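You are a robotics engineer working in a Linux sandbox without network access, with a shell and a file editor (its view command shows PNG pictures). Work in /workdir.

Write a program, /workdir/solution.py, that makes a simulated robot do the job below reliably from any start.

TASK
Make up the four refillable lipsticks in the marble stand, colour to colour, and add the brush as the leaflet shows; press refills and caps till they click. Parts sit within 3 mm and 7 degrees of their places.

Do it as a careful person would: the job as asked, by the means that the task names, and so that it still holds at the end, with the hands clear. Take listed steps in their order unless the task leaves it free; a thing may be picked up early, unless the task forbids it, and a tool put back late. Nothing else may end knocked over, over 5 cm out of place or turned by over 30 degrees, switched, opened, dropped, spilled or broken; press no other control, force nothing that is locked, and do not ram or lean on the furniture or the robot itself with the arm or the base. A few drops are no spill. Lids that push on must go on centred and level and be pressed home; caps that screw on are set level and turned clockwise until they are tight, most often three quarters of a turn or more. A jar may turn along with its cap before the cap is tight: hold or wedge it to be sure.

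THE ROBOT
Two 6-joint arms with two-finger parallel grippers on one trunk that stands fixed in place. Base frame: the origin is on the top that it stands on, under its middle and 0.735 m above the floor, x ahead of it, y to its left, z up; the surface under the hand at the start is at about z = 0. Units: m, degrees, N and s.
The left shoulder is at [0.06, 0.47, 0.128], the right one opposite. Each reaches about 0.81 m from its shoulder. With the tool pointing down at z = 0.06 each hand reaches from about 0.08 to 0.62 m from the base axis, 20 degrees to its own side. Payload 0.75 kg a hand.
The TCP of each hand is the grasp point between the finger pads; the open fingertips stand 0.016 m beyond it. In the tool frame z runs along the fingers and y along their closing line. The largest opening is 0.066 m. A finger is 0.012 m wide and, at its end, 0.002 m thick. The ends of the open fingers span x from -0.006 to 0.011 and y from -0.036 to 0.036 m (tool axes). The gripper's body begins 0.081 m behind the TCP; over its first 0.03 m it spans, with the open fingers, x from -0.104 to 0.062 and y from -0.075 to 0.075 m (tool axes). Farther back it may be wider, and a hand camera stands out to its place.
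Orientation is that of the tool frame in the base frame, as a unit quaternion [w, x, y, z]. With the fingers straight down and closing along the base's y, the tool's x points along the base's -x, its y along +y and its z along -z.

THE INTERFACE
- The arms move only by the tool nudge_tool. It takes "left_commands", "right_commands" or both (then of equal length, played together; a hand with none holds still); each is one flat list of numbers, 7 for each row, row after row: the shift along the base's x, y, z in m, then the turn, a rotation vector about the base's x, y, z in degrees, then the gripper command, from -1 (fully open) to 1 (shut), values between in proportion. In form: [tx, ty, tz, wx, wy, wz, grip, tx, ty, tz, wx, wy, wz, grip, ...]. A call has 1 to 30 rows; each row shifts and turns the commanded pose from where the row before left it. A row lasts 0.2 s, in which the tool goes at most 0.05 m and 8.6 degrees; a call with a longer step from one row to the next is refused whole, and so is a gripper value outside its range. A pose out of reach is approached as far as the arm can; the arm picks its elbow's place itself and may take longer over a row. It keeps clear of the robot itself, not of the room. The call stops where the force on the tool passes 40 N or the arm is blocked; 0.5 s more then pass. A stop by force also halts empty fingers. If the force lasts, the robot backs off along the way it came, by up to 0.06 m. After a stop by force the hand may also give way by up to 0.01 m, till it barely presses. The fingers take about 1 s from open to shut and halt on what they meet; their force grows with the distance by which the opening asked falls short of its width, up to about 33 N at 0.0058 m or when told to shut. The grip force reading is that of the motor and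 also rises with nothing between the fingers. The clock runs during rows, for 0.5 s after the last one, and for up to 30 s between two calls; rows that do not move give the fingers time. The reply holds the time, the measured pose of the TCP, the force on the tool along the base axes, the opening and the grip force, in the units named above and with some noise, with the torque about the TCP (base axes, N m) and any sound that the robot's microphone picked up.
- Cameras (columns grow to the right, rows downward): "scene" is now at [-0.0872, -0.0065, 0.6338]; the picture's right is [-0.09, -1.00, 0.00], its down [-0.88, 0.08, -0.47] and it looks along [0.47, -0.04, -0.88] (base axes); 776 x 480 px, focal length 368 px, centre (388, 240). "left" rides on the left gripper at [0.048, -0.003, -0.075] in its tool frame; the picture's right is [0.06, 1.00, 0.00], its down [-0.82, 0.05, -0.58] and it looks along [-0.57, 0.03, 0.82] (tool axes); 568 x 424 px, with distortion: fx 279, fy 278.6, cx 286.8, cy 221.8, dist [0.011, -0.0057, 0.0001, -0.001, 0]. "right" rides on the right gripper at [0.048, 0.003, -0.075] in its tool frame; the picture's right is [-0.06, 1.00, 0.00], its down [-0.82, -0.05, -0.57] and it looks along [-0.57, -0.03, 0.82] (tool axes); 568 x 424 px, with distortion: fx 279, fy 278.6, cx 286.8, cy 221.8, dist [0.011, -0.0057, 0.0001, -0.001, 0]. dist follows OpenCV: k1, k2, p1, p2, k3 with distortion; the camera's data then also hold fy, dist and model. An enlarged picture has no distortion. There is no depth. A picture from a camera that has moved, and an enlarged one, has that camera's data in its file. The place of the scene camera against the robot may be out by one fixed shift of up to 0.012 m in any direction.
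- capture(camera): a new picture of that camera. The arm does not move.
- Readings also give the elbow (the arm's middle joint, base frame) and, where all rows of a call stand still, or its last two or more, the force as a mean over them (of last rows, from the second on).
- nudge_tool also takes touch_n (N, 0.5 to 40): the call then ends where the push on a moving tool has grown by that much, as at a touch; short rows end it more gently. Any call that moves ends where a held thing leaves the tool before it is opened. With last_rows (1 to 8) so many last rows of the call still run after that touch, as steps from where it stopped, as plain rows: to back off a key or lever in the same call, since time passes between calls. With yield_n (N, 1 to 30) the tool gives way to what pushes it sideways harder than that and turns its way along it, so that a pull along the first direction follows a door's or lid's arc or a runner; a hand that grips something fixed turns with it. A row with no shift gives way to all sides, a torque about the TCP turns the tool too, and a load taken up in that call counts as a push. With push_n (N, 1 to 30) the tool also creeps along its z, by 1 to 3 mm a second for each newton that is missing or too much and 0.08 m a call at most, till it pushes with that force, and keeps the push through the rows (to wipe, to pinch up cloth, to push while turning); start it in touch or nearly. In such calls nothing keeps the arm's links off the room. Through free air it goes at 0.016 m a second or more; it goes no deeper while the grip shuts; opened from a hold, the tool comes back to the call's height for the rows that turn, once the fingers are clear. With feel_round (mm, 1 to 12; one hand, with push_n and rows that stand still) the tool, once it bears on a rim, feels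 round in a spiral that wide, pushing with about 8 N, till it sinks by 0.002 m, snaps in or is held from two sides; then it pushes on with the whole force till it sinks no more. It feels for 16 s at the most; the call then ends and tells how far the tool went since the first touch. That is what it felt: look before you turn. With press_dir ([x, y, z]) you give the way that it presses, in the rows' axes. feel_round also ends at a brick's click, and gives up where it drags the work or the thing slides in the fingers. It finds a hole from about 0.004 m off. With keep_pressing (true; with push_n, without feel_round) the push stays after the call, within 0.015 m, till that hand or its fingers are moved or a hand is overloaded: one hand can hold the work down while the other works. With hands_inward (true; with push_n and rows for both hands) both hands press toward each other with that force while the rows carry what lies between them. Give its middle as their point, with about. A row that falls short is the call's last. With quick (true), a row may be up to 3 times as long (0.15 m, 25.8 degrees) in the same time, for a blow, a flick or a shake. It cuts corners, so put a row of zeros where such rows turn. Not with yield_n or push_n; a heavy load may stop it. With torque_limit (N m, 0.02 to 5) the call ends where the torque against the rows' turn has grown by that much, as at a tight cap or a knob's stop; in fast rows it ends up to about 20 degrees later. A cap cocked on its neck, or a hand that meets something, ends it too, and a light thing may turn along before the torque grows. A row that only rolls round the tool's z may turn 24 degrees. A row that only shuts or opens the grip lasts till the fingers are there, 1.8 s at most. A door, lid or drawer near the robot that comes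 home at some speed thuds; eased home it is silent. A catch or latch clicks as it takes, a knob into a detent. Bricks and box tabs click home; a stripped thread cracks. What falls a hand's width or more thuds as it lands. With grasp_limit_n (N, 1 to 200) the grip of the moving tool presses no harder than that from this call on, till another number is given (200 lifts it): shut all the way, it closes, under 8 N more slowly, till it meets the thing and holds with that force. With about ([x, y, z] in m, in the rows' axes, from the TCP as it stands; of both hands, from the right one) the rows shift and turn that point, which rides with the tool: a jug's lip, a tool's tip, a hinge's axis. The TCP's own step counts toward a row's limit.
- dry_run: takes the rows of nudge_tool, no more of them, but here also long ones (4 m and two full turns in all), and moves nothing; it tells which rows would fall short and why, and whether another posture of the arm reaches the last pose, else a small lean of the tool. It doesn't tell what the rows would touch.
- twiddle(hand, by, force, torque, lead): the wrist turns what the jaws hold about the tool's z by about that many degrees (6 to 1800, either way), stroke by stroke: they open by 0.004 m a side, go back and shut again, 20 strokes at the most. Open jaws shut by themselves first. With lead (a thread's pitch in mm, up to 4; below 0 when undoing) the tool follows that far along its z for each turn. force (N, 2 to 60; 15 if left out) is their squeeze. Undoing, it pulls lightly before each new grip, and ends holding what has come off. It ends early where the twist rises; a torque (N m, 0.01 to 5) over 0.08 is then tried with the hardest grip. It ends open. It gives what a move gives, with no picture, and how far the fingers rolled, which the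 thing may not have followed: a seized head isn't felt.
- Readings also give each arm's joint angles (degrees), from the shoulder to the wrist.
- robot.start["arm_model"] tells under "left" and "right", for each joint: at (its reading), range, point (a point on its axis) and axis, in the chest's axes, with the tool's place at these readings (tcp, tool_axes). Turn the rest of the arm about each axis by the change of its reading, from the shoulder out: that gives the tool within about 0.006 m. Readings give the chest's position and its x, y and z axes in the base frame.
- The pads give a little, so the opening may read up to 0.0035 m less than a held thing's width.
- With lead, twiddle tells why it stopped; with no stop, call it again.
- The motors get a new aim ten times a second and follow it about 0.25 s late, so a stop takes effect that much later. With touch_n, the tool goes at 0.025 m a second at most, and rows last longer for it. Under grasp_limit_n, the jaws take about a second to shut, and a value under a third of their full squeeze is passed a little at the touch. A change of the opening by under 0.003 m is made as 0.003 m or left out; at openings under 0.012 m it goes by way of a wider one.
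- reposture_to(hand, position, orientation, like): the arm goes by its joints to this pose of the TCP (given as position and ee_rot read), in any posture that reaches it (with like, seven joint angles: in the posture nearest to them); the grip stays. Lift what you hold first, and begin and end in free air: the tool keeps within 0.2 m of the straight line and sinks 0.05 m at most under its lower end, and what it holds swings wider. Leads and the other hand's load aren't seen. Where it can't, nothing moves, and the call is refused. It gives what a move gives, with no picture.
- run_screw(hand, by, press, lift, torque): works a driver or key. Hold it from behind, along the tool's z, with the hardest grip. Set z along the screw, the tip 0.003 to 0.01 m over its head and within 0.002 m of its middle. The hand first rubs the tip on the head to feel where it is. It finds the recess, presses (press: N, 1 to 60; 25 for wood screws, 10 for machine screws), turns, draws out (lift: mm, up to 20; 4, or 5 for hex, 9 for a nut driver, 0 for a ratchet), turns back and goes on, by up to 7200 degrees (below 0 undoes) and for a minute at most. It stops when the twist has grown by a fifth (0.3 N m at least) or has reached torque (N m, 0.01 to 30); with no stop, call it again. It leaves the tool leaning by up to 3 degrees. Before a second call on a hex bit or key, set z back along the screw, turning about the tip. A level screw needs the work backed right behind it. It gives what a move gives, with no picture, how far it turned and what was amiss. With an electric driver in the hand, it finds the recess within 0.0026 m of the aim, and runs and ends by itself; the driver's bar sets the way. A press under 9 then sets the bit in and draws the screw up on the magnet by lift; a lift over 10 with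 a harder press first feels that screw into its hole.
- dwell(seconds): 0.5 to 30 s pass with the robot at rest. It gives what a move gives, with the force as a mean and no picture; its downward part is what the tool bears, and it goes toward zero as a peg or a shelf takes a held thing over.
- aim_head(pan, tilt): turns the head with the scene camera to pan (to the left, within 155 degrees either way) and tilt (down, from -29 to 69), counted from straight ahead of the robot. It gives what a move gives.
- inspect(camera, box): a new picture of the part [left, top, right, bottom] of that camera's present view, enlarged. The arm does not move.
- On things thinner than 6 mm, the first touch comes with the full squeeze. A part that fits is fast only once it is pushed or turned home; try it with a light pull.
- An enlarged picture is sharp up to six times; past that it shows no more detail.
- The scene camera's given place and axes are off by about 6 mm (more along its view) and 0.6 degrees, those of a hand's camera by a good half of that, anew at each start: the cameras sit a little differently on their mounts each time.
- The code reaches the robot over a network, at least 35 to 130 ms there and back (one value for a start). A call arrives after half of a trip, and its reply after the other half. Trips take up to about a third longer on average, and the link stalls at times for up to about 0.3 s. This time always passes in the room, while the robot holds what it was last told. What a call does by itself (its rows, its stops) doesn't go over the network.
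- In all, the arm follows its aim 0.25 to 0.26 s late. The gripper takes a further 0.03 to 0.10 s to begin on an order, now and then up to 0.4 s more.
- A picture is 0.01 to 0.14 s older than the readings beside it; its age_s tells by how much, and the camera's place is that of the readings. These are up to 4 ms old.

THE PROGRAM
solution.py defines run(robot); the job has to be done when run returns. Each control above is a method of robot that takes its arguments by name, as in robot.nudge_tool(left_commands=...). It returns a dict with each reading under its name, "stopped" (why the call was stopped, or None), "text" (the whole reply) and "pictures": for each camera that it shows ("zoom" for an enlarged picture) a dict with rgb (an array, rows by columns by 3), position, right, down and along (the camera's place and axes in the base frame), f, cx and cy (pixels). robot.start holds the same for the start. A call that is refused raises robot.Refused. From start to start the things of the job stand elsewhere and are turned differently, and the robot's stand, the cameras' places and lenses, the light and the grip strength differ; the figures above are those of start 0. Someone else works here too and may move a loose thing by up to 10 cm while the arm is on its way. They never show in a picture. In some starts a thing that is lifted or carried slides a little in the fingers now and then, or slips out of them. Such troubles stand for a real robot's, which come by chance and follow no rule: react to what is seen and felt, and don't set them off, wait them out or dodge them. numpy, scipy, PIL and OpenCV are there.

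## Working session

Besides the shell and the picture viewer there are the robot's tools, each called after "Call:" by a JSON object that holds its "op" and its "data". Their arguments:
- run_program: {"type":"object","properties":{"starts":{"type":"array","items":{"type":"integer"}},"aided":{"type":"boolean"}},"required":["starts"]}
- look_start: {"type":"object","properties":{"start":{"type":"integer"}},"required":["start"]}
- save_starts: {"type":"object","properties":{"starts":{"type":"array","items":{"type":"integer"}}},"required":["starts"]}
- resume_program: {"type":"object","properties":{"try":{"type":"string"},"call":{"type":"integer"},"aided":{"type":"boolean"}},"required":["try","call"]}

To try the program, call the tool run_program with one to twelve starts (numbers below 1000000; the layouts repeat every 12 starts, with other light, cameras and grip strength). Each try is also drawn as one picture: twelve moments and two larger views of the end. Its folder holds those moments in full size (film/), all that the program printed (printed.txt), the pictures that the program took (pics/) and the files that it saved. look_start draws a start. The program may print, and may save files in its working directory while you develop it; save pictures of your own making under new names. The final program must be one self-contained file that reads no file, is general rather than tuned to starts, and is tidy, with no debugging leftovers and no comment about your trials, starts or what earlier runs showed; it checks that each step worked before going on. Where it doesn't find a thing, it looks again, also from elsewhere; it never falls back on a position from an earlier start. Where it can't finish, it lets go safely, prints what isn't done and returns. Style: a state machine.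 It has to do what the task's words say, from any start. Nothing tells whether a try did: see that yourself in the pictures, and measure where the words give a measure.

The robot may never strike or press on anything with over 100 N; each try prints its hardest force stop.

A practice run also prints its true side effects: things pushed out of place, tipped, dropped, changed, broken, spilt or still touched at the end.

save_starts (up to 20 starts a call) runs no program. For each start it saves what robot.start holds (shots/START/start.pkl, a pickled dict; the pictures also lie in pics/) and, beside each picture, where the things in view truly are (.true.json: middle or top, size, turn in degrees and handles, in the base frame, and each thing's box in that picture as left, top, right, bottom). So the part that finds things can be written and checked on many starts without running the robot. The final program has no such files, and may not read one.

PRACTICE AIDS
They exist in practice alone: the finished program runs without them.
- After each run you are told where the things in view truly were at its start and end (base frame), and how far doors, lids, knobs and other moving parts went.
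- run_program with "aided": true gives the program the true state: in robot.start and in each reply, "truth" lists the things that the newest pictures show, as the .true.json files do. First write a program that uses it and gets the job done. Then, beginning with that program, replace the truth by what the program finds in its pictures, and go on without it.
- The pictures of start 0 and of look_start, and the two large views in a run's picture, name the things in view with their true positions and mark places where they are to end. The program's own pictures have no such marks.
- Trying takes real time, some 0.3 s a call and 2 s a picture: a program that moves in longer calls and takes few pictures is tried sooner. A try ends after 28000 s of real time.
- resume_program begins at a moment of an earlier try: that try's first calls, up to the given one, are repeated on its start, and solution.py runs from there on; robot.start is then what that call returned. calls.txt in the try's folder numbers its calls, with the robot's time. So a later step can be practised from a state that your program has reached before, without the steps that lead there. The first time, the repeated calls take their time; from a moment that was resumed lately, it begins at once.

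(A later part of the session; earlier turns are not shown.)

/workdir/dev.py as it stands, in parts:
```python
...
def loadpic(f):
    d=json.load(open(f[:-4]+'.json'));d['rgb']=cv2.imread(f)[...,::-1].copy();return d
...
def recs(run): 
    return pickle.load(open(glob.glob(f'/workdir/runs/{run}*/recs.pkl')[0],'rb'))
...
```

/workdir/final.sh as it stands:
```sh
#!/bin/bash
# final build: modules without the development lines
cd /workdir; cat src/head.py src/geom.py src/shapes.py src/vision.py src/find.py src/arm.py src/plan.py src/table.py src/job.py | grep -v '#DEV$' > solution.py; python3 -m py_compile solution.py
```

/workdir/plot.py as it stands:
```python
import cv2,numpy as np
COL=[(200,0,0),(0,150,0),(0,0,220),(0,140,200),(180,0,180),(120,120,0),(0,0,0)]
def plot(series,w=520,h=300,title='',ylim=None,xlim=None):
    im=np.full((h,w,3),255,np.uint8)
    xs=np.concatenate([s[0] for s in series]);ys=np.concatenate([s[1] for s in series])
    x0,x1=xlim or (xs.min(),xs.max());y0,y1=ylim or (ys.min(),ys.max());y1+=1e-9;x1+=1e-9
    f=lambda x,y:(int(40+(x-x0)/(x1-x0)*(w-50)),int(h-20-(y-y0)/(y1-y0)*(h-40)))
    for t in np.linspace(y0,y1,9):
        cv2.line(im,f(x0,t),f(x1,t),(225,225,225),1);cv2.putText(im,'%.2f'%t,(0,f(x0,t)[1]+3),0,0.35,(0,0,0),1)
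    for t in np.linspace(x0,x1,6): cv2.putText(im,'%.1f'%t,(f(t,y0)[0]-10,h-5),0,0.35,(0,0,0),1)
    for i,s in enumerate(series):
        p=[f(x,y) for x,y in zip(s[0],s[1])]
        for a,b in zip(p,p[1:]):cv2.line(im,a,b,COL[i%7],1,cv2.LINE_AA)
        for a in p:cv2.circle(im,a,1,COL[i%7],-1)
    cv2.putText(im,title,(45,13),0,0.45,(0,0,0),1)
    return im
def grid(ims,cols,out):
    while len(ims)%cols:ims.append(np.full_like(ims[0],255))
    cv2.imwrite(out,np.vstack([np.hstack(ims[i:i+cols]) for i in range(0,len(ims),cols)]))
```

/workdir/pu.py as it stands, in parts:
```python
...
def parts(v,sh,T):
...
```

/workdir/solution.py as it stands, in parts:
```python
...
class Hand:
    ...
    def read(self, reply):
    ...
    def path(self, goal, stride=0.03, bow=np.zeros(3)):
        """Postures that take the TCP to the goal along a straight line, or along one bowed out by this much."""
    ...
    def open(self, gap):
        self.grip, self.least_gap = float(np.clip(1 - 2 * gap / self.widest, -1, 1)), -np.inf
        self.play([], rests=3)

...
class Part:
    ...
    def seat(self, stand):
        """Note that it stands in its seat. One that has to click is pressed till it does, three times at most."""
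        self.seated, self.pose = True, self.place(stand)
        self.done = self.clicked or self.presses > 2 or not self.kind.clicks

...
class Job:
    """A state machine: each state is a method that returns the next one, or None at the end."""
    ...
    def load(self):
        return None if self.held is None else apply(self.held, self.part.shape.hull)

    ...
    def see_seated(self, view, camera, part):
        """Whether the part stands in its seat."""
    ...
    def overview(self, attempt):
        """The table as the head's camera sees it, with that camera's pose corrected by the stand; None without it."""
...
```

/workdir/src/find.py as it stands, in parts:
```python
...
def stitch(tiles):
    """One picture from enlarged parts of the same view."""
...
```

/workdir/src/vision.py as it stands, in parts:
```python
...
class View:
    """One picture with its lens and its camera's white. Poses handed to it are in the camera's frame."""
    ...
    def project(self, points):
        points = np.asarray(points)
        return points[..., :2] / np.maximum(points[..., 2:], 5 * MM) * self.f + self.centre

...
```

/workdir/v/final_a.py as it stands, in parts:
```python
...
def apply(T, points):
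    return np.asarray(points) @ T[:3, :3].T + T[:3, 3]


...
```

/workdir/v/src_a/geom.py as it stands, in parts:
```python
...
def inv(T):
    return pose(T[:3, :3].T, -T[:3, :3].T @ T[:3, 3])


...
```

```bash
cd /workdir; sed -n '/^435 /,/^470 /p' runs/029_start32/log.txt | cut -c1-170 | grep -v " push \| travel " | head -40; echo; sed -n '/^170 /,/^215 /p' runs/029_start35/log.txt | cut -c1-170 | grep -v " travel \|same\|corrected" | head -70
```

```text
435 652 stand 1.00
435 652 off [-0.1 -0.1 0.2 -0.0 0.1 0.1]
435 652 check coral cap 0.85 [-0.2 0.9 -0.1 0.9 -0.1 0.0]
435 652 choose 
435 652 plan ruby cap cost 0.17 left lean 0
435 652 approach 
440 660 part 0.88 [-1.9 -2.2 -0.3 0.5 0.8 0.7]
442 662 part 0.00 [-7.5 -2.7 -0.1 -0.0 -0.0 0.0]
442 662 survey 
449 668 overview [175.6 -26.7 34.1 -103.7]
449 668 found ruby cap 0.82 [155.7 283.9 27.0] [-0.0 -0.0 1.0] True
449 668 choose 
449 668 examine 
452 675 resting ruby cap 0.86 [155.0 281.1 27.1] [-0.0 -0.0 1.0] [-0.7 -2.8 0.1]
452 675 choose 
452 675 plan ruby cap cost 0.17 left lean 0
452 675 approach 
456 681 part 0.86 [-0.6 -0.5 -0.5 0.2 0.1 0.2]
458 683 part 0.84 [-0.1 0.1 0.5 0.2 0.1 0.1]
458 683 grasp 
461 688 at [1.1 -0.8 0.0 0.3 0.0 0.5]
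462 690 shut 22.6 33.7
462 690 carry 
465 693 held 0.88 [0.6 0.2 -0.6 0.0 0.4 -0.0]
465 693 use cost 0.12 True
466 696 over [70.3 15.2 86.7 1.1 78.3 11.5]
466 696 align 
467 696 same 0.92 0.93 [-0.4 0.0 0.1 -0.0 -0.3 -0.0]
467 696 held 0.92 [0.0 -0.0 0.0 -0.0 -0.0 -0.0]
467 696 stand 1.00
467 696 off [0.2 1.4 0.6 -0.1 0.1 -0.1]
467 696 foot [2.6 3.4 77.3] [2.7 4.7 77.9] tilt 1.1
470 699 same 0.93 0.93 [-0.4 0.0 0.2 -0.0 -0.4 -0.0]
```

```bash
cd /workdir; ./final.sh; cp solution.py v/final_b.py; rm -rf v/src_b; cp -r src v/src_b; grep -n "DEV\|log(self\|pickle\|open(\"\|truth" solution.py; awk 'length > 120' solution.py | wc -l; cat > lint.py <<'EOF'
import ast,re,collections,builtins
src=open('/workdir/solution.py').read()
t=ast.parse(src)
names=collections.Counter(re.findall(r'[A-Za-z_]\w*',src))
print('defs used once:',[n.name for n in ast.walk(t) if isinstance(n,(ast.FunctionDef,ast.ClassDef)) and names[n.name]<2])
top={n.id for s in t.body if isinstance(s,ast.Assign) for n in ast.walk(s) if isinstance(n,ast.Name) and isinstance(n.ctx,ast.Store)}
top|={s.name for s in t.body if isinstance(s,(ast.FunctionDef,ast.ClassDef))}|{a.asname or a.name for s in t.body if isinstance(s,(ast.Import,ast.ImportFrom)) for a in s.names}
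fs=[s for s in t.body if isinstance(s,ast.FunctionDef)]+[f for s in t.body if isinstance(s,ast.ClassDef) for f in s.body if isinstance(f,ast.FunctionDef)]
for f in fs:
    st={n.id for n in ast.walk(f) if isinstance(n,ast.Name) and isinstance(n.ctx,ast.Store)}|{n.arg for n in ast.walk(f) if isinstance(n,ast.arg)}|{n.name for n in ast.walk(f) if isinstance(n,(ast.FunctionDef,ast.ExceptHandler)) and n is not f}
    ld={n.id for n in ast.walk(f) if isinstance(n,ast.Name) and isinstance(n.ctx,ast.Load)}
    if st-ld-{'_','self'}: print('unused',f.name,st-ld-{'_','self'})
    if ld-st-top-set(dir(builtins)): print('UNDEFINED',f.name,ld-st-top-set(dir(builtins)))
print('top unused',[d for d in top if names[d]<2])
EOF
python3 lint.py; sed -n '/    def overview/,/    def seek/p;/    def calibrate/,/    def examine/p' solution.py; awk '$1>=185 && $1<=215' runs/029_start35/log.txt | grep -v " travel \|same\|corrected" | cut -c1-120 | head -40
```

```text
0
defs used once: []
unused edges {'eye'}
top unused []
    def overview(self, attempt):
        """The table as the head's camera sees it, with that camera's pose corrected by the stand; None without it."""
        self.park()
        pan, tilt = ((0, 67), (12, 60), (-12, 69), (35, 62), (-35, 62))[attempt % 5]
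        self.robot.aim_head(pan=pan, tilt=tilt)
        picture = stitch([self.robot.inspect(camera="scene", box=[left, top, left + 323, top + 200])["pictures"]["zoom"]
                          for top in (40, 238) for left in (66, 387)])
        share, stand = 0, None
        for white in dict.fromkeys([self.head_white, *WHITES]):
            if share < 0.6:
                view = View(picture, white)
                view.hide(apply(inv(view.given), part.hull) for part in self.table.parts if part.seated)
                share, stand = likeliest([(share, stand), spot_stand(view, view.given, self.table.stand)])
        if share < 0.4:
            return None, None
        self.table.move_stand(stand)
        self.head_white = marble_white(view, inv(view.given) @ stand)
        return View(picture, self.head_white), shift((STAND.height - stand[2, 3]) * Z) @ view.given

    def seek(self, view, camera, as_laid_out):
    def calibrate(self):
        """Show the stand to a hand's camera, which tells where the hand truly is."""
        hand, stand = [hand for hand in self.table.hands if not hand.calibrated][-1], self.table.stand
        self.take_up(hand)
        for height in (0.1, 0.14, 0.08):
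            self.travel(pose(rot(Z * np.pi / 2) @ stand[:3, :3] @ DOWN, stand[:3, 3] + height * Z))
            for white in WHITES:
                hand.white = white
                view = self.look()
                if self.see_stand(view, 0.45):
                    hand.white, hand.calibrated = marble_white(view, inv(hand.camera) @ stand), True
                    return self.choose
        raise Upset(f"the {hand.name} hand's camera doesn't find the stand")

    def examine(self):
189 309 push [-0.9 -1.1 20.6] [1.0 6.2 0.2] 0.8 lag 1.5 False
192 312 push [1.0 -1.0 20.7] [0.9 5.8 -0.5] 0.1 lag 1.5 False
193 314 push [1.3 -1.3 20.4] [1.9 7.8 0.6] 1.2 lag 2.8 False
195 316 push [-0.6 -0.4 21.6] [0.1 1.6 -1.5] 0.0 lag 1.5 False
195 316 lower 
196 317 push [-0.5 1.4 20.7] [-0.1 -2.4 6.0] 7.5 lag 4.1 False
197 318 push [-0.4 1.4 20.6] [-0.4 -0.9 8.9] 10.4 lag 7.5 False
197 318 BLOCKED 
197 318 feel 
199 ! stopped in row 3 (right hand): it sank and bears again, or is held from two sides; the commanded pose is now the m
199 332 felt [5.5 -2.9 15.3] [-1.1 -1.3 0.6]
199 332 lower 
200 333 push [5.7 -2.8 15.2] [1.9 -0.6 9.6] 11.1 lag 3.3 False
200 333 BLOCKED 
200 333 back_out 
202 337 withdraw 
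202 337 carry 
205 340 held 0.92 [18.0 0.8 4.2 -1.1 34.7 -0.1]
205 340 use cost 0.74 True
206 347 over [85.5 37.8 56.0 -4.9 79.7 7.2]
206 347 align 
207 347 held 0.86 [0.0 -0.0 0.0 -0.0 0.0 -0.0]
207 347 stand 0.97
207 347 off [0.4 -0.5 0.5 -0.0 0.1 0.2]
207 347 foot [-2.5 -0.7 52.7] [-2.2 -1.2 53.2] tilt 3.3
211 352 held 0.86 [0.0 -0.0 0.0 -0.0 0.0 0.0]
211 352 stand 0.98
211 352 off [-0.1 -0.1 -0.1 -0.1 0.0 -0.0]
211 352 foot [-0.7 2.0 26.5] [-0.9 1.8 26.3] tilt 0.1
211 352 aim 
213 355 push [1.9 -1.4 21.4] [0.3 -3.3 2.9] 6.4 lag 1.5 False
```

```bash
cd /workdir; cat > te.py <<'EOF'
from dev import *
import types,dev
out=[]
def log(job,tag,*t,**k): out.append((tag,)+t)
dev.log=log
start=pickle.load(open('shots/0/start.pkl','rb'))
for d in sorted(glob.glob('runs/029_start*')+glob.glob('runs/020_start*'))[int(sys.argv[1])::2]:
    if d.endswith(('36','22')): continue
    files=sorted(glob.glob(d+'/pics/*_zoom.png'),key=lambda f:int(os.path.basename(f).split('_')[0]))
    it=iter([loadpic(f) for f in files[-4:]])
    robot=types.SimpleNamespace(start=start,aim_head=lambda **k:None,inspect=lambda **k:{'pictures':{'zoom':next(it)}})
    job=Job(robot); out.clear()
    R=[r for r in pickle.load(open(d+'/recs.pkl','rb')) if r['tag']=='stand']
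    job.table.stand=R[-1]['stand']
    for p in job.table.parts: p.seat(job.table.stand)
    view,camera=job.overview(0)
    ok=[job.see_seated(view,camera,p) for p in job.table.parts[8:]] if view else None
    print(d[-7:],out[0][2],ok and all(ok),[o[2] for o in out[1:]],flush=True)
EOF
export OMP_NUM_THREADS=1; (timeout 400 python3 te.py 0 > v/a.txt 2>&1 &) ; timeout 400 python3 te.py 1 > v/b.txt 2>&1; sleep 8; sort v/a.txt v/b.txt; cmp solution.py v/final_b.py
```

```text
start12 0.96 True ['0.78', '0.86', '0.86', '0.84', '0.84']
start13 0.80 True ['0.82', '0.83', '0.86', '0.87', '0.80']
start14 0.67 True ['0.86', '0.84', '0.87', '0.84', '0.75']
start15 0.63 True ['0.82', '0.83', '0.87', '0.82', '0.84']
start16 0.99 True ['0.81', '0.83', '0.85', '0.76', '0.79']
start17 0.94 True ['0.77', '0.84', '0.80', '0.77', '0.77']
start18 0.94 True ['0.81', '0.85', '0.86', '0.80', '0.78']
start19 0.96 True ['0.82', '0.87', '0.87', '0.83', '0.72']
start20 0.76 True ['0.78', '0.86', '0.87', '0.83', '0.75']
start21 0.80 True ['0.76', '0.86', '0.82', '0.78', '0.67']
start23 0.68 True ['0.82', '0.83', '0.83', '0.78', '0.85']
start32 0.94 True ['0.83', '0.84', '0.87', '0.83', '0.81']
start33 0.60 True ['0.82', '0.83', '0.84', '0.82', '0.82']
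start34 0.81 True ['0.79', '0.86', '0.86', '0.82', '0.76']
start35 0.99 True ['0.85', '0.85', '0.86', '0.82', '0.88']
start37 0.97 True ['0.79', '0.88', '0.85', '0.85', '0.78']
start38 0.98 True ['0.83', '0.85', '0.86', '0.83', '0.83']
start39 0.95 True ['0.82', '0.85', '0.87', '0.83', '0.75']
start40 0.93 True ['0.78', '0.82', '0.87', '0.75', '0.79']
start41 0.96 True ['0.78', '0.84', '0.84', '0.79', '0.81']
start42 0.83 True ['0.82', '0.86', '0.86', '0.85', '0.82']
start43 0.75 True ['0.82', '0.83', '0.83', '0.82', '0.72']
```

Call:
{"op": "run_program", "data": {"starts": [100,101,102,103,104,105,106,107,108,109,110,111], "aided": false}}

```text
start 100: the program ran to its end; ended at 784 s after 516 calls; force stops 0; side effects: none; picture: runs/030_start100/film.png
truly, at the start (base frame, m): marble stand middle [0.103, -0.027, 0.013], turned -89.0 degrees; lipstick case middle [0.032, 0.262, 0.019], turned -86.0 degrees; lipstick case middle [0.1, 0.173, 0.019], turned -86.0 degrees; lipstick case middle [0.036, 0.177, 0.019], turned -86.0 degrees; lipstick case middle [0.092, 0.261, 0.019], turned -86.0 degrees; short lip brush middle [0.193, -0.279, 0.017], turned -4.0 degrees; lipstick refill middle [0.117, -0.24, 0.032], turned -94.0 degrees; refill case cap middle [0.218, 0.184, 0.028], turned -86.0 degrees; lipstick refill middle [0.032, -0.234, 0.032], turned -44.0 degrees; refill case cap middle [0.153, 0.271, 0.028], turned -86.0 degrees; lipstick refill middle [0.127, -0.311, 0.032], turned 6.0 degrees; refill case cap middle [0.216, 0.27, 0.028], turned -86.0 degrees; lipstick refill middle [0.042, -0.304, 0.032], turned 56.0 degrees; refill case cap middle [0.157, 0.185, 0.028], turned -86.0 degrees; refill leaflet middle [0.436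, 0.028, 0.133], turned -99.0 degrees; refill tray middle [0.104, -0.274, 0.009], turned -94.0 degrees
truly, at the end (base frame, m): marble stand middle [0.103, -0.027, 0.013], turned -89.0 degrees; lipstick case middle [0.107, 0.069, 0.029], turned -89.0 degrees; lipstick case middle [0.108, 0.019, 0.029], turned -38.0 degrees; lipstick case middle [0.109, -0.031, 0.029], turned -177.0 degrees; lipstick case middle [0.111, -0.082, 0.029], turned -61.0 degrees; short lip brush middle [0.111, -0.127, 0.069], turned -133.0 degrees; refill case cap middle [0.107, 0.069, 0.068], turned -25.0 degrees; refill case cap middle [0.108, 0.019, 0.068], turned -57.0 degrees; refill case cap middle [0.109, -0.031, 0.068], turned -84.0 degrees; refill case cap middle [0.111, -0.082, 0.068], turned -144.0 degrees; refill tray middle [0.104, -0.274, 0.009], turned -94.0 degrees; case tray middle [0.125, 0.223, 0.008], turned -86.0 degrees; refill leaflet middle [0.436, 0.028, 0.133], turned -99.0 degrees
All four lipsticks are made up and the brush is in place.

start 101: the program ran to its end; ended at 782 s after 507 calls; force stops 0; side effects: none; picture: runs/030_start101/film.png
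truly, at the start (base frame, m): marble stand middle [0.163, -0.031, 0.013], turned -76.0 degrees; lipstick case middle [0.086, 0.264, 0.019], turned -91.0 degrees; lipstick case middle [0.147, 0.17, 0.019], turned -91.0 degrees; lipstick case middle [0.083, 0.179, 0.019], turned -91.0 degrees; lipstick case middle [0.146, 0.258, 0.019], turned -91.0 degrees; short lip brush middle [0.23, -0.276, 0.017], turned 0.0 degrees; lipstick refill middle [0.151, -0.242, 0.032], turned -90.0 degrees; refill case cap middle [0.265, 0.171, 0.028], turned -91.0 degrees; lipstick refill middle [0.066, -0.242, 0.032], turned -40.0 degrees; refill case cap middle [0.208, 0.263, 0.028], turned -91.0 degrees; lipstick refill middle [0.166, -0.312, 0.032], turned 10.0 degrees; refill case cap middle [0.27, 0.257, 0.028], turned -91.0 degrees; lipstick refill middle [0.081, -0.312, 0.032], turned 60.0 degrees; refill case cap middle [0.205, 0.178, 0.028], turned -91.0 degrees; refill leaflet middle [0.455, 0.007, 0.133], turned -89.0 degrees; refill tray middle [0.141, -0.277, 0.009], turned -90.0 degrees
truly, at the end (base frame, m): marble stand middle [0.163, -0.031, 0.013], turned -76.0 degrees; lipstick case middle [0.146, 0.063, 0.029], turned -93.0 degrees; lipstick case middle [0.158, 0.015, 0.029], turned -98.0 degrees; lipstick case middle [0.17, -0.034, 0.029], turned -92.0 degrees; lipstick case middle [0.182, -0.082, 0.029], turned -78.0 degrees; short lip brush middle [0.193, -0.127, 0.069], turned -106.0 degrees; refill case cap middle [0.146, 0.063, 0.068], turned -121.0 degrees; refill case cap middle [0.158, 0.015, 0.068], turned -70.0 degrees; refill case cap middle [0.17, -0.034, 0.068], turned -82.0 degrees; refill case cap middle [0.182, -0.082, 0.068], turned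 111.0 degrees; refill tray middle [0.143, -0.277, 0.009], turned -90.0 degrees; case tray middle [0.176, 0.218, 0.008], turned -91.0 degrees
All four lipsticks are made up and the brush is in place.

start 102: the program ran to its end; ended at 726 s after 475 calls; force stops 0; side effects: none; picture: runs/030_start102/film.png
truly, at the start (base frame, m): marble stand middle [0.161, -0.024, 0.013], turned -102.0 degrees; lipstick case middle [0.029, 0.27, 0.019], turned -90.0 degrees; lipstick case middle [0.091, 0.177, 0.019], turned -90.0 degrees; lipstick case middle [0.027, 0.185, 0.019], turned -90.0 degrees; lipstick case middle [0.089, 0.265, 0.019], turned -90.0 degrees; short lip brush middle [0.215, -0.281, 0.017], turned -3.0 degrees; lipstick refill middle [0.138, -0.242, 0.032], turned -93.0 degrees; refill case cap middle [0.209, 0.179, 0.028], turned -90.0 degrees; lipstick refill middle [0.053, -0.238, 0.032], turned -43.0 degrees; refill case cap middle [0.151, 0.271, 0.028], turned -90.0 degrees; lipstick refill middle [0.149, -0.313, 0.032], turned 7.0 degrees; refill case cap middle [0.213, 0.265, 0.028], turned -90.0 degrees; lipstick refill middle [0.064, -0.308, 0.032], turned 57.0 degrees; refill case cap middle [0.149, 0.185, 0.028], turned -90.0 degrees; refill leaflet middle [0.429, 0.017, 0.133], turned -105.0 degrees; refill tray middle [0.126, -0.277, 0.009], turned -93.0 degrees
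truly, at the end (base frame, m): marble stand middle [0.161, -0.024, 0.013], turned -102.0 degrees; lipstick case middle [0.187, 0.069, 0.029], turned -91.0 degrees; lipstick case middle [0.177, 0.02, 0.029], turned -61.0 degrees; lipstick case middle [0.166, -0.028, 0.029], turned -73.0 degrees; lipstick case middle [0.156, -0.078, 0.029], turned -59.0 degrees; short lip brush middle [0.146, -0.123, 0.069], turned -147.0 degrees; refill case cap middle [0.187, 0.069, 0.068], turned -139.0 degrees; refill case cap middle [0.177, 0.02, 0.068], turned -79.0 degrees; refill case cap middle [0.166, -0.028, 0.068], turned -91.0 degrees; refill case cap middle [0.156, -0.078, 0.068], turned -101.0 degrees; refill tray middle [0.127, -0.277, 0.009], turned -93.0 degrees; case tray middle [0.119, 0.225, 0.008], turned -90.0 degrees; refill leaflet middle [0.429, 0.017, 0.133], turned -105.0 degrees
All four lipsticks are made up and the brush is in place.

start 103: the program ran to its end; ended at 737 s after 494 calls; force stops 0; side effects: none; picture: runs/030_start103/film.png
truly, at the start (base frame, m): marble stand middle [0.15, -0.023, 0.013], turned -117.0 degrees; lipstick case middle [0.087, 0.287, 0.019], turned -92.0 degrees; lipstick case middle [0.146, 0.192, 0.019], turned -92.0 degrees; lipstick case middle [0.082, 0.202, 0.019], turned -92.0 degrees; lipstick case middle [0.147, 0.28, 0.019], turned -92.0 degrees; short lip brush middle [0.239, -0.274, 0.017], turned -3.0 degrees; lipstick refill middle [0.162, -0.236, 0.032], turned -93.0 degrees; refill case cap middle [0.264, 0.19, 0.028], turned -92.0 degrees; lipstick refill middle [0.077, -0.232, 0.032], turned -43.0 degrees; refill case cap middle [0.209, 0.284, 0.028], turned -92.0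 degrees; lipstick refill middle [0.173, -0.307, 0.032], turned 7.0 degrees; refill case cap middle [0.271, 0.276, 0.028], turned -92.0 degrees; lipstick refill middle [0.088, -0.303, 0.032], turned 57.0 degrees; refill case cap middle [0.204, 0.198, 0.028], turned -92.0 degrees; refill leaflet middle [0.456, 0.022, 0.133], turned -87.0 degrees; case tray middle [0.175, 0.239, 0.008], turned -92.0 degrees
truly, at the end (base frame, m): marble stand middle [0.15, -0.023, 0.013], turned -117.0 degrees; lipstick case middle [0.199, 0.06, 0.029], turned -132.0 degrees; lipstick case middle [0.176, 0.016, 0.029], turned -65.0 degrees; lipstick case middle [0.153, -0.029, 0.029], turned -59.0 degrees; lipstick case middle [0.131, -0.073, 0.029], turned -93.0 degrees; short lip brush middle [0.11, -0.115, 0.069], turned -161.0 degrees; refill case cap middle [0.199, 0.06, 0.068], turned -155.0 degrees; refill case cap middle [0.176, 0.016, 0.068], turned -120.0 degrees; refill case cap middle [0.153, -0.029, 0.068], turned -115.0 degrees; refill case cap middle [0.131, -0.073, 0.068], turned -65.0 degrees; refill tray middle [0.148, -0.27, 0.009], turned -92.0 degrees; case tray middle [0.175, 0.239, 0.008], turned -92.0 degrees; refill leaflet middle [0.456, 0.022, 0.133], turned -87.0 degrees
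All four lipsticks are made up and the brush is in place.

start 104: the program ran to its end; ended at 914 s after 605 calls; force stops 0; side effects: none; picture: runs/030_start104/film.png
truly, at the start (base frame, m): marble stand middle [0.168, -0.028, 0.013], turned -104.0 degrees; lipstick case middle [0.018, 0.299, 0.019], turned -93.0 degrees; lipstick case middle [0.075, 0.202, 0.019], turned -93.0 degrees; lipstick case middle [0.012, 0.214, 0.019], turned -93.0 degrees; lipstick case middle [0.078, 0.29, 0.019], turned -93.0 degrees; short lip brush middle [0.213, -0.269, 0.017], turned 1.0 degrees; lipstick refill middle [0.134, -0.236, 0.032], turned -89.0 degrees; refill case cap middle [0.193, 0.198, 0.028], turned -93.0 degrees; lipstick refill middle [0.049, -0.238, 0.032], turned -39.0 degrees; refill case cap middle [0.14, 0.293, 0.028], turned -93.0 degrees; lipstick refill middle [0.15, -0.306, 0.032], turned 11.0 degrees; refill case cap middle [0.202, 0.283, 0.028], turned -93.0 degrees; lipstick refill middle [0.065, -0.307, 0.032], turned 61.0 degrees; refill case cap middle [0.133, 0.207, 0.028], turned -93.0 degrees; refill leaflet middle [0.456, -0.031, 0.133], turned -108.0 degrees; refill tray middle [0.124, -0.271, 0.009], turned -89.0 degrees
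truly, at the end (base frame, m): marble stand middle [0.168, -0.029, 0.013], turned -104.0 degrees; lipstick case middle [0.196, 0.063, 0.029], turned -105.0 degrees; lipstick case middle [0.185, 0.015, 0.029], turned -73.0 degrees; lipstick case middle [0.173, -0.034, 0.029], turned -60.0 degrees; lipstick case middle [0.161, -0.082, 0.029], turned -101.0 degrees; short lip brush middle [0.15, -0.127, 0.069], turned -147.0 degrees; refill case cap middle [0.196, 0.063, 0.068], turned -124.0 degrees; refill case cap middle [0.185, 0.015, 0.068], turned -98.0 degrees; refill case cap middle [0.173, -0.034, 0.068], turned -100.0 degrees; refill case cap middle [0.161, -0.082, 0.068], turned -88.0 degrees; refill tray middle [0.124, -0.271, 0.009], turned -89.0 degrees; case tray middle [0.106, 0.249, 0.008], turned -93.0 degrees; refill leaflet middle [0.456, -0.031, 0.133], turned -108.0 degrees
All four lipsticks are made up and the brush is in place.

start 105: the program ran to its end; ended at 724 s after 465 calls; force stops 0; side effects: none; picture: runs/030_start105/film.png
truly, at the start (base frame, m): marble stand middle [0.13, -0.029, 0.013], turned -80.0 degrees; lipstick case middle [0.021, 0.272, 0.019], turned -86.0 degrees; lipstick case middle [0.09, 0.184, 0.019], turned -86.0 degrees; lipstick case middle [0.025, 0.187, 0.019], turned -86.0 degrees; lipstick case middle [0.081, 0.272, 0.019], turned -86.0 degrees; short lip brush middle [0.182, -0.273, 0.017], turned -3.0 degrees; lipstick refill middle [0.105, -0.236, 0.032], turned -93.0 degrees; refill case cap middle [0.207, 0.195, 0.028], turned -86.0 degrees; lipstick refill middle [0.02, -0.232, 0.032], turned -43.0 degrees; refill case cap middle [0.142, 0.282, 0.028], turned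 -86.0 degrees; lipstick refill middle [0.117, -0.306, 0.032], turned 7.0 degrees; refill case cap middle [0.205, 0.281, 0.028], turned -86.0 degrees; lipstick refill middle [0.032, -0.302, 0.032], turned 57.0 degrees; refill case cap middle [0.147, 0.196, 0.028], turned -86.0 degrees; refill leaflet middle [0.442, -0.077, 0.133], turned -81.0 degrees; refill tray middle [0.094, -0.27, 0.009], turned -93.0 degrees
truly, at the end (base frame, m): marble stand middle [0.13, -0.029, 0.013], turned -80.0 degrees; lipstick case middle [0.12, 0.067, 0.029], turned -94.0 degrees; lipstick case middle [0.128, 0.018, 0.029], turned -140.0 degrees; lipstick case middle [0.137, -0.031, 0.029], turned -80.0 degrees; lipstick case middle [0.145, -0.081, 0.029], turned -96.0 degrees; short lip brush middle [0.154, -0.126, 0.069], turned -93.0 degrees; refill case cap middle [0.12, 0.067, 0.068], turned -109.0 degrees; refill case cap middle [0.128, 0.018, 0.068], turned -57.0 degrees; refill case cap middle [0.137, -0.031, 0.068], turned -74.0 degrees; refill case cap middle [0.145, -0.081, 0.068], turned -126.0 degrees; refill tray middle [0.093, -0.271, 0.009], turned -93.0 degrees; case tray middle [0.114, 0.234, 0.008], turned -86.0 degrees; refill leaflet middle [0.442, -0.077, 0.133], turned -81.0 degrees
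All four lipsticks are made up and the brush is in place.

start 106: the program ran to its end; ended at 742 s after 498 calls; force stops 0; side effects: none; picture: runs/030_start106/film.png
truly, at the start (base frame, m): marble stand middle [0.119, -0.029, 0.013], turned -85.0 degrees; lipstick case middle [0.006, 0.289, 0.019], turned -89.0 degrees; lipstick case middle [0.069, 0.197, 0.019], turned -89.0 degrees; lipstick case middle [0.005, 0.204, 0.019], turned -89.0 degrees; lipstick case middle [0.066, 0.285, 0.019], turned -89.0 degrees; short lip brush middle [0.172, -0.264, 0.017], turned 2.0 degrees; lipstick refill middle [0.091, -0.233, 0.032], turned -88.0 degrees; refill case cap middle [0.187, 0.2, 0.028], turned -89.0 degrees; lipstick refill middle [0.007, -0.237, 0.032], turned -38.0 degrees; refill case cap middle [0.128, 0.292, 0.028], turned -89.0 degrees; lipstick refill middle [0.109, -0.303, 0.032], turned 12.0 degrees; refill case cap middle [0.19, 0.286, 0.028], turned -89.0 degrees; lipstick refill middle [0.024, -0.306, 0.032], turned 62.0 degrees; refill case cap middle [0.127, 0.206, 0.028], turned -89.0 degrees; refill leaflet middle [0.392, -0.031, 0.133], turned -102.0 degrees; case tray middle [0.096, 0.245, 0.008], turned -89.0 degrees
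truly, at the end (base frame, m): marble stand middle [0.119, -0.029, 0.013], turned -85.0 degrees; lipstick case middle [0.117, 0.068, 0.029], turned -75.0 degrees; lipstick case middle [0.121, 0.018, 0.029], turned -123.0 degrees; lipstick case middle [0.125, -0.031, 0.029], turned -86.0 degrees; lipstick case middle [0.129, -0.081, 0.029], turned -76.0 degrees; short lip brush middle [0.132, -0.128, 0.069], turned -145.0 degrees; refill case cap middle [0.117, 0.068, 0.068], turned -109.0 degrees; refill case cap middle [0.121, 0.018, 0.068], turned -56.0 degrees; refill case cap middle [0.125, -0.031, 0.068], turned -83.0 degrees; refill case cap middle [0.129, -0.081, 0.068], turned -142.0 degrees; refill tray middle [0.085, -0.269, 0.009], turned -87.0 degrees; case tray middle [0.097, 0.245, 0.008], turned -89.0 degrees; refill leaflet middle [0.392, -0.031, 0.133], turned -102.0 degrees
All four lipsticks are made up and the brush is in place.

start 107: the program ran to its end; ended at 740 s after 505 calls; force stops 0; side effects: none; picture: runs/030_start107/film.png
truly, at the start (base frame, m): marble stand middle [0.139, -0.016, 0.013], turned -74.0 degrees; lipstick case middle [0.023, 0.297, 0.019], turned -94.0 degrees; lipstick case middle [0.078, 0.199, 0.019], turned -94.0 degrees; lipstick case middle [0.014, 0.212, 0.019], turned -94.0 degrees; lipstick case middle [0.082, 0.287, 0.019], turned -94.0 degrees; short lip brush middle [0.199, -0.283, 0.017], turned -8.0 degrees; lipstick refill middle [0.126, -0.238, 0.032], turned -98.0 degrees; refill case cap middle [0.195, 0.193, 0.028], turned -94.0 degrees; lipstick refill middle [0.042, -0.226, 0.032], turned -48.0 degrees; refill case cap middle [0.144, 0.289, 0.028], turned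 -94.0 degrees; lipstick refill middle [0.131, -0.309, 0.032], turned 2.0 degrees; refill case cap middle [0.206, 0.278, 0.028], turned -94.0 degrees; lipstick refill middle [0.047, -0.297, 0.032], turned 52.0 degrees; refill case cap middle [0.136, 0.203, 0.028], turned -94.0 degrees; refill leaflet middle [0.402, -0.092, 0.133], turned -86.0 degrees; refill tray middle [0.111, -0.271, 0.009], turned -98.0 degrees
truly, at the end (base frame, m): marble stand middle [0.139, -0.016, 0.013], turned -74.0 degrees; lipstick case middle [0.118, 0.077, 0.029], turned -72.0 degrees; lipstick case middle [0.132, 0.03, 0.029], turned -103.0 degrees; lipstick case middle [0.146, -0.018, 0.029], turned -74.0 degrees; lipstick case middle [0.16, -0.066, 0.029], turned -106.0 degrees; short lip brush middle [0.173, -0.111, 0.069], turned -88.0 degrees; refill case cap middle [0.118, 0.077, 0.068], turned -116.0 degrees; refill case cap middle [0.132, 0.03, 0.068], turned -109.0 degrees; refill case cap middle [0.146, -0.018, 0.068], turned -68.0 degrees; refill case cap middle [0.16, -0.066, 0.068], turned -144.0 degrees; refill tray middle [0.111, -0.272, 0.009], turned -98.0 degrees; case tray middle [0.109, 0.245, 0.008], turned -94.0 degrees; refill leaflet middle [0.402, -0.092, 0.133], turned -86.0 degrees
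All four lipsticks are made up and the brush is in place.

start 108: the program ran to its end; ended at 725 s after 501 calls; force stops 0; side effects: none; picture: runs/030_start108/film.png
truly, at the start (base frame, m): marble stand middle [0.15, -0.011, 0.013], turned -98.0 degrees; lipstick case middle [0.058, 0.287, 0.019], turned -88.0 degrees; lipstick case middle [0.123, 0.197, 0.019], turned -88.0 degrees; lipstick case middle [0.059, 0.202, 0.019], turned -88.0 degrees; lipstick case middle [0.118, 0.284, 0.019], turned -88.0 degrees; short lip brush middle [0.225, -0.282, 0.017], turned -10.0 degrees; lipstick refill middle [0.154, -0.234, 0.032], turned -100.0 degrees; refill case cap middle [0.241, 0.203, 0.028], turned -88.0 degrees; lipstick refill middle [0.07, -0.219, 0.032], turned -50.0 degrees; refill case cap middle [0.18, 0.293, 0.028], turned -88.0 degrees; lipstick refill middle [0.156, -0.306, 0.032], turned 0.0 degrees; refill case cap middle [0.242, 0.289, 0.028], turned -88.0 degrees; lipstick refill middle [0.072, -0.29, 0.032], turned 50.0 degrees; refill case cap middle [0.181, 0.207, 0.028], turned -88.0 degrees; refill leaflet middle [0.523, 0.021, 0.133], turned -94.0 degrees; case tray middle [0.15, 0.246, 0.008], turned -88.0 degrees
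truly, at the end (base frame, m): marble stand middle [0.15, -0.011, 0.013], turned -98.0 degrees; lipstick case middle [0.169, 0.082, 0.029], turned -98.0 degrees; lipstick case middle [0.162, 0.034, 0.029], turned -98.0 degrees; lipstick case middle [0.155, -0.016, 0.029], turned -76.0 degrees; lipstick case middle [0.148, -0.065, 0.029], turned -105.0 degrees; short lip brush middle [0.141, -0.112, 0.069], turned -158.0 degrees; refill case cap middle [0.169, 0.082, 0.068], turned -127.0 degrees; refill case cap middle [0.162, 0.034, 0.068], turned -82.0 degrees; refill case cap middle [0.155, -0.016, 0.068], turned -92.0 degrees; refill case cap middle [0.148, -0.065, 0.068], turned -81.0 degrees; refill tray middle [0.138, -0.267, 0.009], turned -100.0 degrees; case tray middle [0.149, 0.246, 0.008], turned -88.0 degrees
All four lipsticks are made up and the brush is in place.

start 109: the program ran to its end; ended at 782 s after 527 calls; force stops 0; side effects: none; picture: runs/030_start109/film.png
truly, at the start (base frame, m): marble stand middle [0.143, -0.025, 0.013], turned -112.0 degrees; lipstick case middle [0.064, 0.285, 0.019], turned -87.0 degrees; lipstick case middle [0.13, 0.195, 0.019], turned -87.0 degrees; lipstick case middle [0.066, 0.2, 0.019], turned -87.0 degrees; lipstick case middle [0.124, 0.283, 0.019], turned -87.0 degrees; short lip brush middle [0.245, -0.285, 0.017], turned -4.0 degrees; lipstick refill middle [0.169, -0.246, 0.032], turned -94.0 degrees; refill case cap middle [0.248, 0.202, 0.028], turned -87.0 degrees; lipstick refill middle [0.084, -0.24, 0.032], turned -44.0 degrees; refill case cap middle [0.186, 0.291, 0.028], turned -87.0 degrees; lipstick refill middle [0.179, -0.317, 0.032], turned 6.0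 degrees; refill case cap middle [0.248, 0.288, 0.028], turned -87.0 degrees; lipstick refill middle [0.094, -0.311, 0.032], turned 56.0 degrees; refill case cap middle [0.188, 0.205, 0.028], turned -87.0 degrees; refill leaflet middle [0.493, -0.083, 0.133], turned -85.0 degrees; refill tray middle [0.156, -0.28, 0.009], turned -94.0 degrees
truly, at the end (base frame, m): marble stand middle [0.143, -0.025, 0.013], turned -112.0 degrees; lipstick case middle [0.184, 0.063, 0.029], turned -95.0 degrees; lipstick case middle [0.166, 0.016, 0.029], turned -76.0 degrees; lipstick case middle [0.147, -0.03, 0.029], turned -96.0 degrees; lipstick case middle [0.128, -0.076, 0.029], turned -50.0 degrees; short lip brush middle [0.111, -0.12, 0.069], turned -156.0 degrees; refill case cap middle [0.184, 0.063, 0.068], turned -133.0 degrees; refill case cap middle [0.166, 0.016, 0.068], turned -88.0 degrees; refill case cap middle [0.147, -0.03, 0.068], turned -109.0 degrees; refill case cap middle [0.128, -0.076, 0.068], turned -105.0 degrees; refill tray middle [0.158, -0.281, 0.009], turned -94.0 degrees; case tray middle [0.156, 0.244, 0.008], turned -87.0 degrees; refill leaflet middle [0.493, -0.083, 0.133], turned -85.0 degrees
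All four lipsticks are made up and the brush is in place.

start 110: the program ran to its end; ended at 837 s after 539 calls; force stops 0; side effects: none; picture: runs/030_start110/film.png
truly, at the start (base frame, m): marble stand middle [0.158, -0.024, 0.013], turned -105.0 degrees; lipstick case middle [0.022, 0.267, 0.019], turned -90.0 degrees; lipstick case middle [0.084, 0.174, 0.019], turned -90.0 degrees; lipstick case middle [0.02, 0.183, 0.019], turned -90.0 degrees; lipstick case middle [0.082, 0.262, 0.019], turned -90.0 degrees; short lip brush middle [0.168, -0.276, 0.017], turned 0.0 degrees; lipstick refill middle [0.089, -0.243, 0.032], turned -90.0 degrees; refill case cap middle [0.202, 0.176, 0.028], turned -90.0 degrees; lipstick refill middle [0.004, -0.243, 0.032], turned -40.0 degrees; refill case cap middle [0.144, 0.268, 0.028], turned -90.0 degrees; lipstick refill middle [0.104, -0.313, 0.032], turned 10.0 degrees; refill case cap middle [0.206, 0.262, 0.028], turned -90.0 degrees; lipstick refill middle [0.019, -0.313, 0.032], turned 60.0 degrees; refill case cap middle [0.142, 0.182, 0.028], turned -90.0 degrees; refill leaflet middle [0.395, -0.034, 0.133], turned -86.0 degrees; refill tray middle [0.079, -0.278, 0.009], turned -90.0 degrees
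truly, at the end (base frame, m): marble stand middle [0.157, -0.024, 0.013], turned -105.0 degrees; lipstick case middle [0.188, 0.068, 0.029], turned -90.0 degrees; lipstick case middle [0.175, 0.019, 0.029], turned -57.0 degrees; lipstick case middle [0.163, -0.029, 0.029], turned -107.0 degrees; lipstick case middle [0.15, -0.077, 0.029], turned -94.0 degrees; short lip brush middle [0.138, -0.122, 0.069], turned -149.0 degrees; refill case cap middle [0.188, 0.068, 0.068], turned -133.0 degrees; refill case cap middle [0.175, 0.019, 0.068], turned -81.0 degrees; refill case cap middle [0.163, -0.029, 0.068], turned -92.0 degrees; refill case cap middle [0.15, -0.077, 0.068], turned -61.0 degrees; refill tray middle [0.079, -0.278, 0.009], turned -90.0 degrees; case tray middle [0.112, 0.222, 0.008], turned -90.0 degrees; refill leaflet middle [0.395, -0.034, 0.133], turned -86.0 degrees
All four lipsticks are made up and the brush is in place.

start 111: the program ran to its end; ended at 784 s after 529 calls; force stops 0; side effects: none; picture: runs/030_start111/film.png
truly, at the start (base frame, m): marble stand middle [0.131, -0.011, 0.013], turned -87.0 degrees; lipstick case middle [0.022, 0.31, 0.019], turned -95.0 degrees; lipstick case middle [0.075, 0.211, 0.019], turned -95.0 degrees; lipstick case middle [0.012, 0.225, 0.019], turned -95.0 degrees; lipstick case middle [0.081, 0.299, 0.019], turned -95.0 degrees; short lip brush middle [0.2, -0.271, 0.017], turned -8.0 degrees; lipstick refill middle [0.127, -0.227, 0.032], turned -98.0 degrees; refill case cap middle [0.192, 0.202, 0.028], turned -95.0 degrees; lipstick refill middle [0.042, -0.215, 0.032], turned -48.0 degrees; refill case cap middle [0.144, 0.299, 0.028], turned -95.0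 degrees; lipstick refill middle [0.132, -0.298, 0.032], turned 2.0 degrees; refill case cap middle [0.205, 0.287, 0.028], turned -95.0 degrees; lipstick refill middle [0.048, -0.286, 0.032], turned 52.0 degrees; refill case cap middle [0.133, 0.214, 0.028], turned -95.0 degrees; refill leaflet middle [0.467, -0.127, 0.133], turned -94.0 degrees; refill tray middle [0.112, -0.26, 0.009], turned -98.0 degrees
truly, at the end (base frame, m): marble stand middle [0.131, -0.011, 0.013], turned -87.0 degrees; lipstick case middle [0.132, 0.086, 0.029], turned -86.0 degrees; lipstick case middle [0.134, 0.036, 0.029], turned -117.0 degrees; lipstick case middle [0.138, -0.014, 0.029], turned -87.0 degrees; lipstick case middle [0.139, -0.064, 0.029], turned -73.0 degrees; short lip brush middle [0.142, -0.11, 0.069], turned -146.0 degrees; refill case cap middle [0.132, 0.086, 0.068], turned -128.0 degrees; refill case cap middle [0.134, 0.036, 0.068], turned -78.0 degrees; refill case cap middle [0.138, -0.014, 0.068], turned -84.0 degrees; refill case cap middle [0.139, -0.064, 0.068], turned -66.0 degrees; refill tray middle [0.113, -0.26, 0.009], turned -97.0 degrees; case tray middle [0.107, 0.257, 0.008], turned -95.0 degrees; refill leaflet middle [0.467, -0.127, 0.133], turned -94.0 degrees
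All four lipsticks are made up and the brush is in place.
```

```bash
cd /workdir; ls runs/030_start104 runs/030_start104/film; head -5 runs/030_start104/calls.txt; cat runs/030_start1*/printed.txt | sort | uniq -c; for d in runs/030_start1*; do echo -n "$d head looks at: "; grep aim_head $d/calls.txt | awk '{printf "%s ", $1}'; echo; done
cat > fin.py <<'EOF'
from dev import *
ims=[]
for d in sorted(glob.glob(f'runs/{sys.argv[1]}_start*')):
    files=sorted(glob.glob(d+'/pics/*_zoom.png'),key=lambda f:int(os.path.basename(f).split('_')[0]))
    P=stitch([loadpic(f) for f in files[-4:]]); v=View(P)
    c=v.project(apply(inv(v.given),np.array([0.155,-0.025,0.05]))).astype(int)
    im=P['rgb'][c[1]-130:c[1]+130,c[0]-195:c[0]+195,::-1].copy()
    cv2.putText(im,d.split('start')[1],(3,20),0,0.6,(255,0,0),2,cv2.LINE_AA); ims.append(im)
grid(ims,4,'v/m.png')
EOF
OMP_NUM_THREADS=1 python3 fin.py 030
```

```text
runs/030_start104:
calls.txt
film
film.png
pics
printed.txt
solution.py

runs/030_start104/film:
00_0s.png
01_51s.png
02_92s.png
03_117s.png
04_167s.png
05_210s.png
06_293s.png
07_377s.png
08_519s.png
09_641s.png
10_834s.png
11_914s.png
1 2.1 s nudge_tool
2 5.3 s nudge_tool
3 5.4 s inspect
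4 7.7 s nudge_tool
5 9.9 s nudge_tool
     12 All four lipsticks are made up and the brush is in place.
runs/030_start100 head looks at: 8 511 
runs/030_start101 head looks at: 8 502 
runs/030_start102 head looks at: 8 470 
runs/030_start103 head looks at: 8 489 
runs/030_start104 head looks at: 8 410 600 
runs/030_start105 head looks at: 8 460 
runs/030_start106 head looks at: 8 493 
runs/030_start107 head looks at: 8 500 
runs/030_start108 head looks at: 8 496 
runs/030_start109 head looks at: 8 23 522 
runs/030_start110 head looks at: 8 534 
runs/030_start111 head looks at: 8 524 
```

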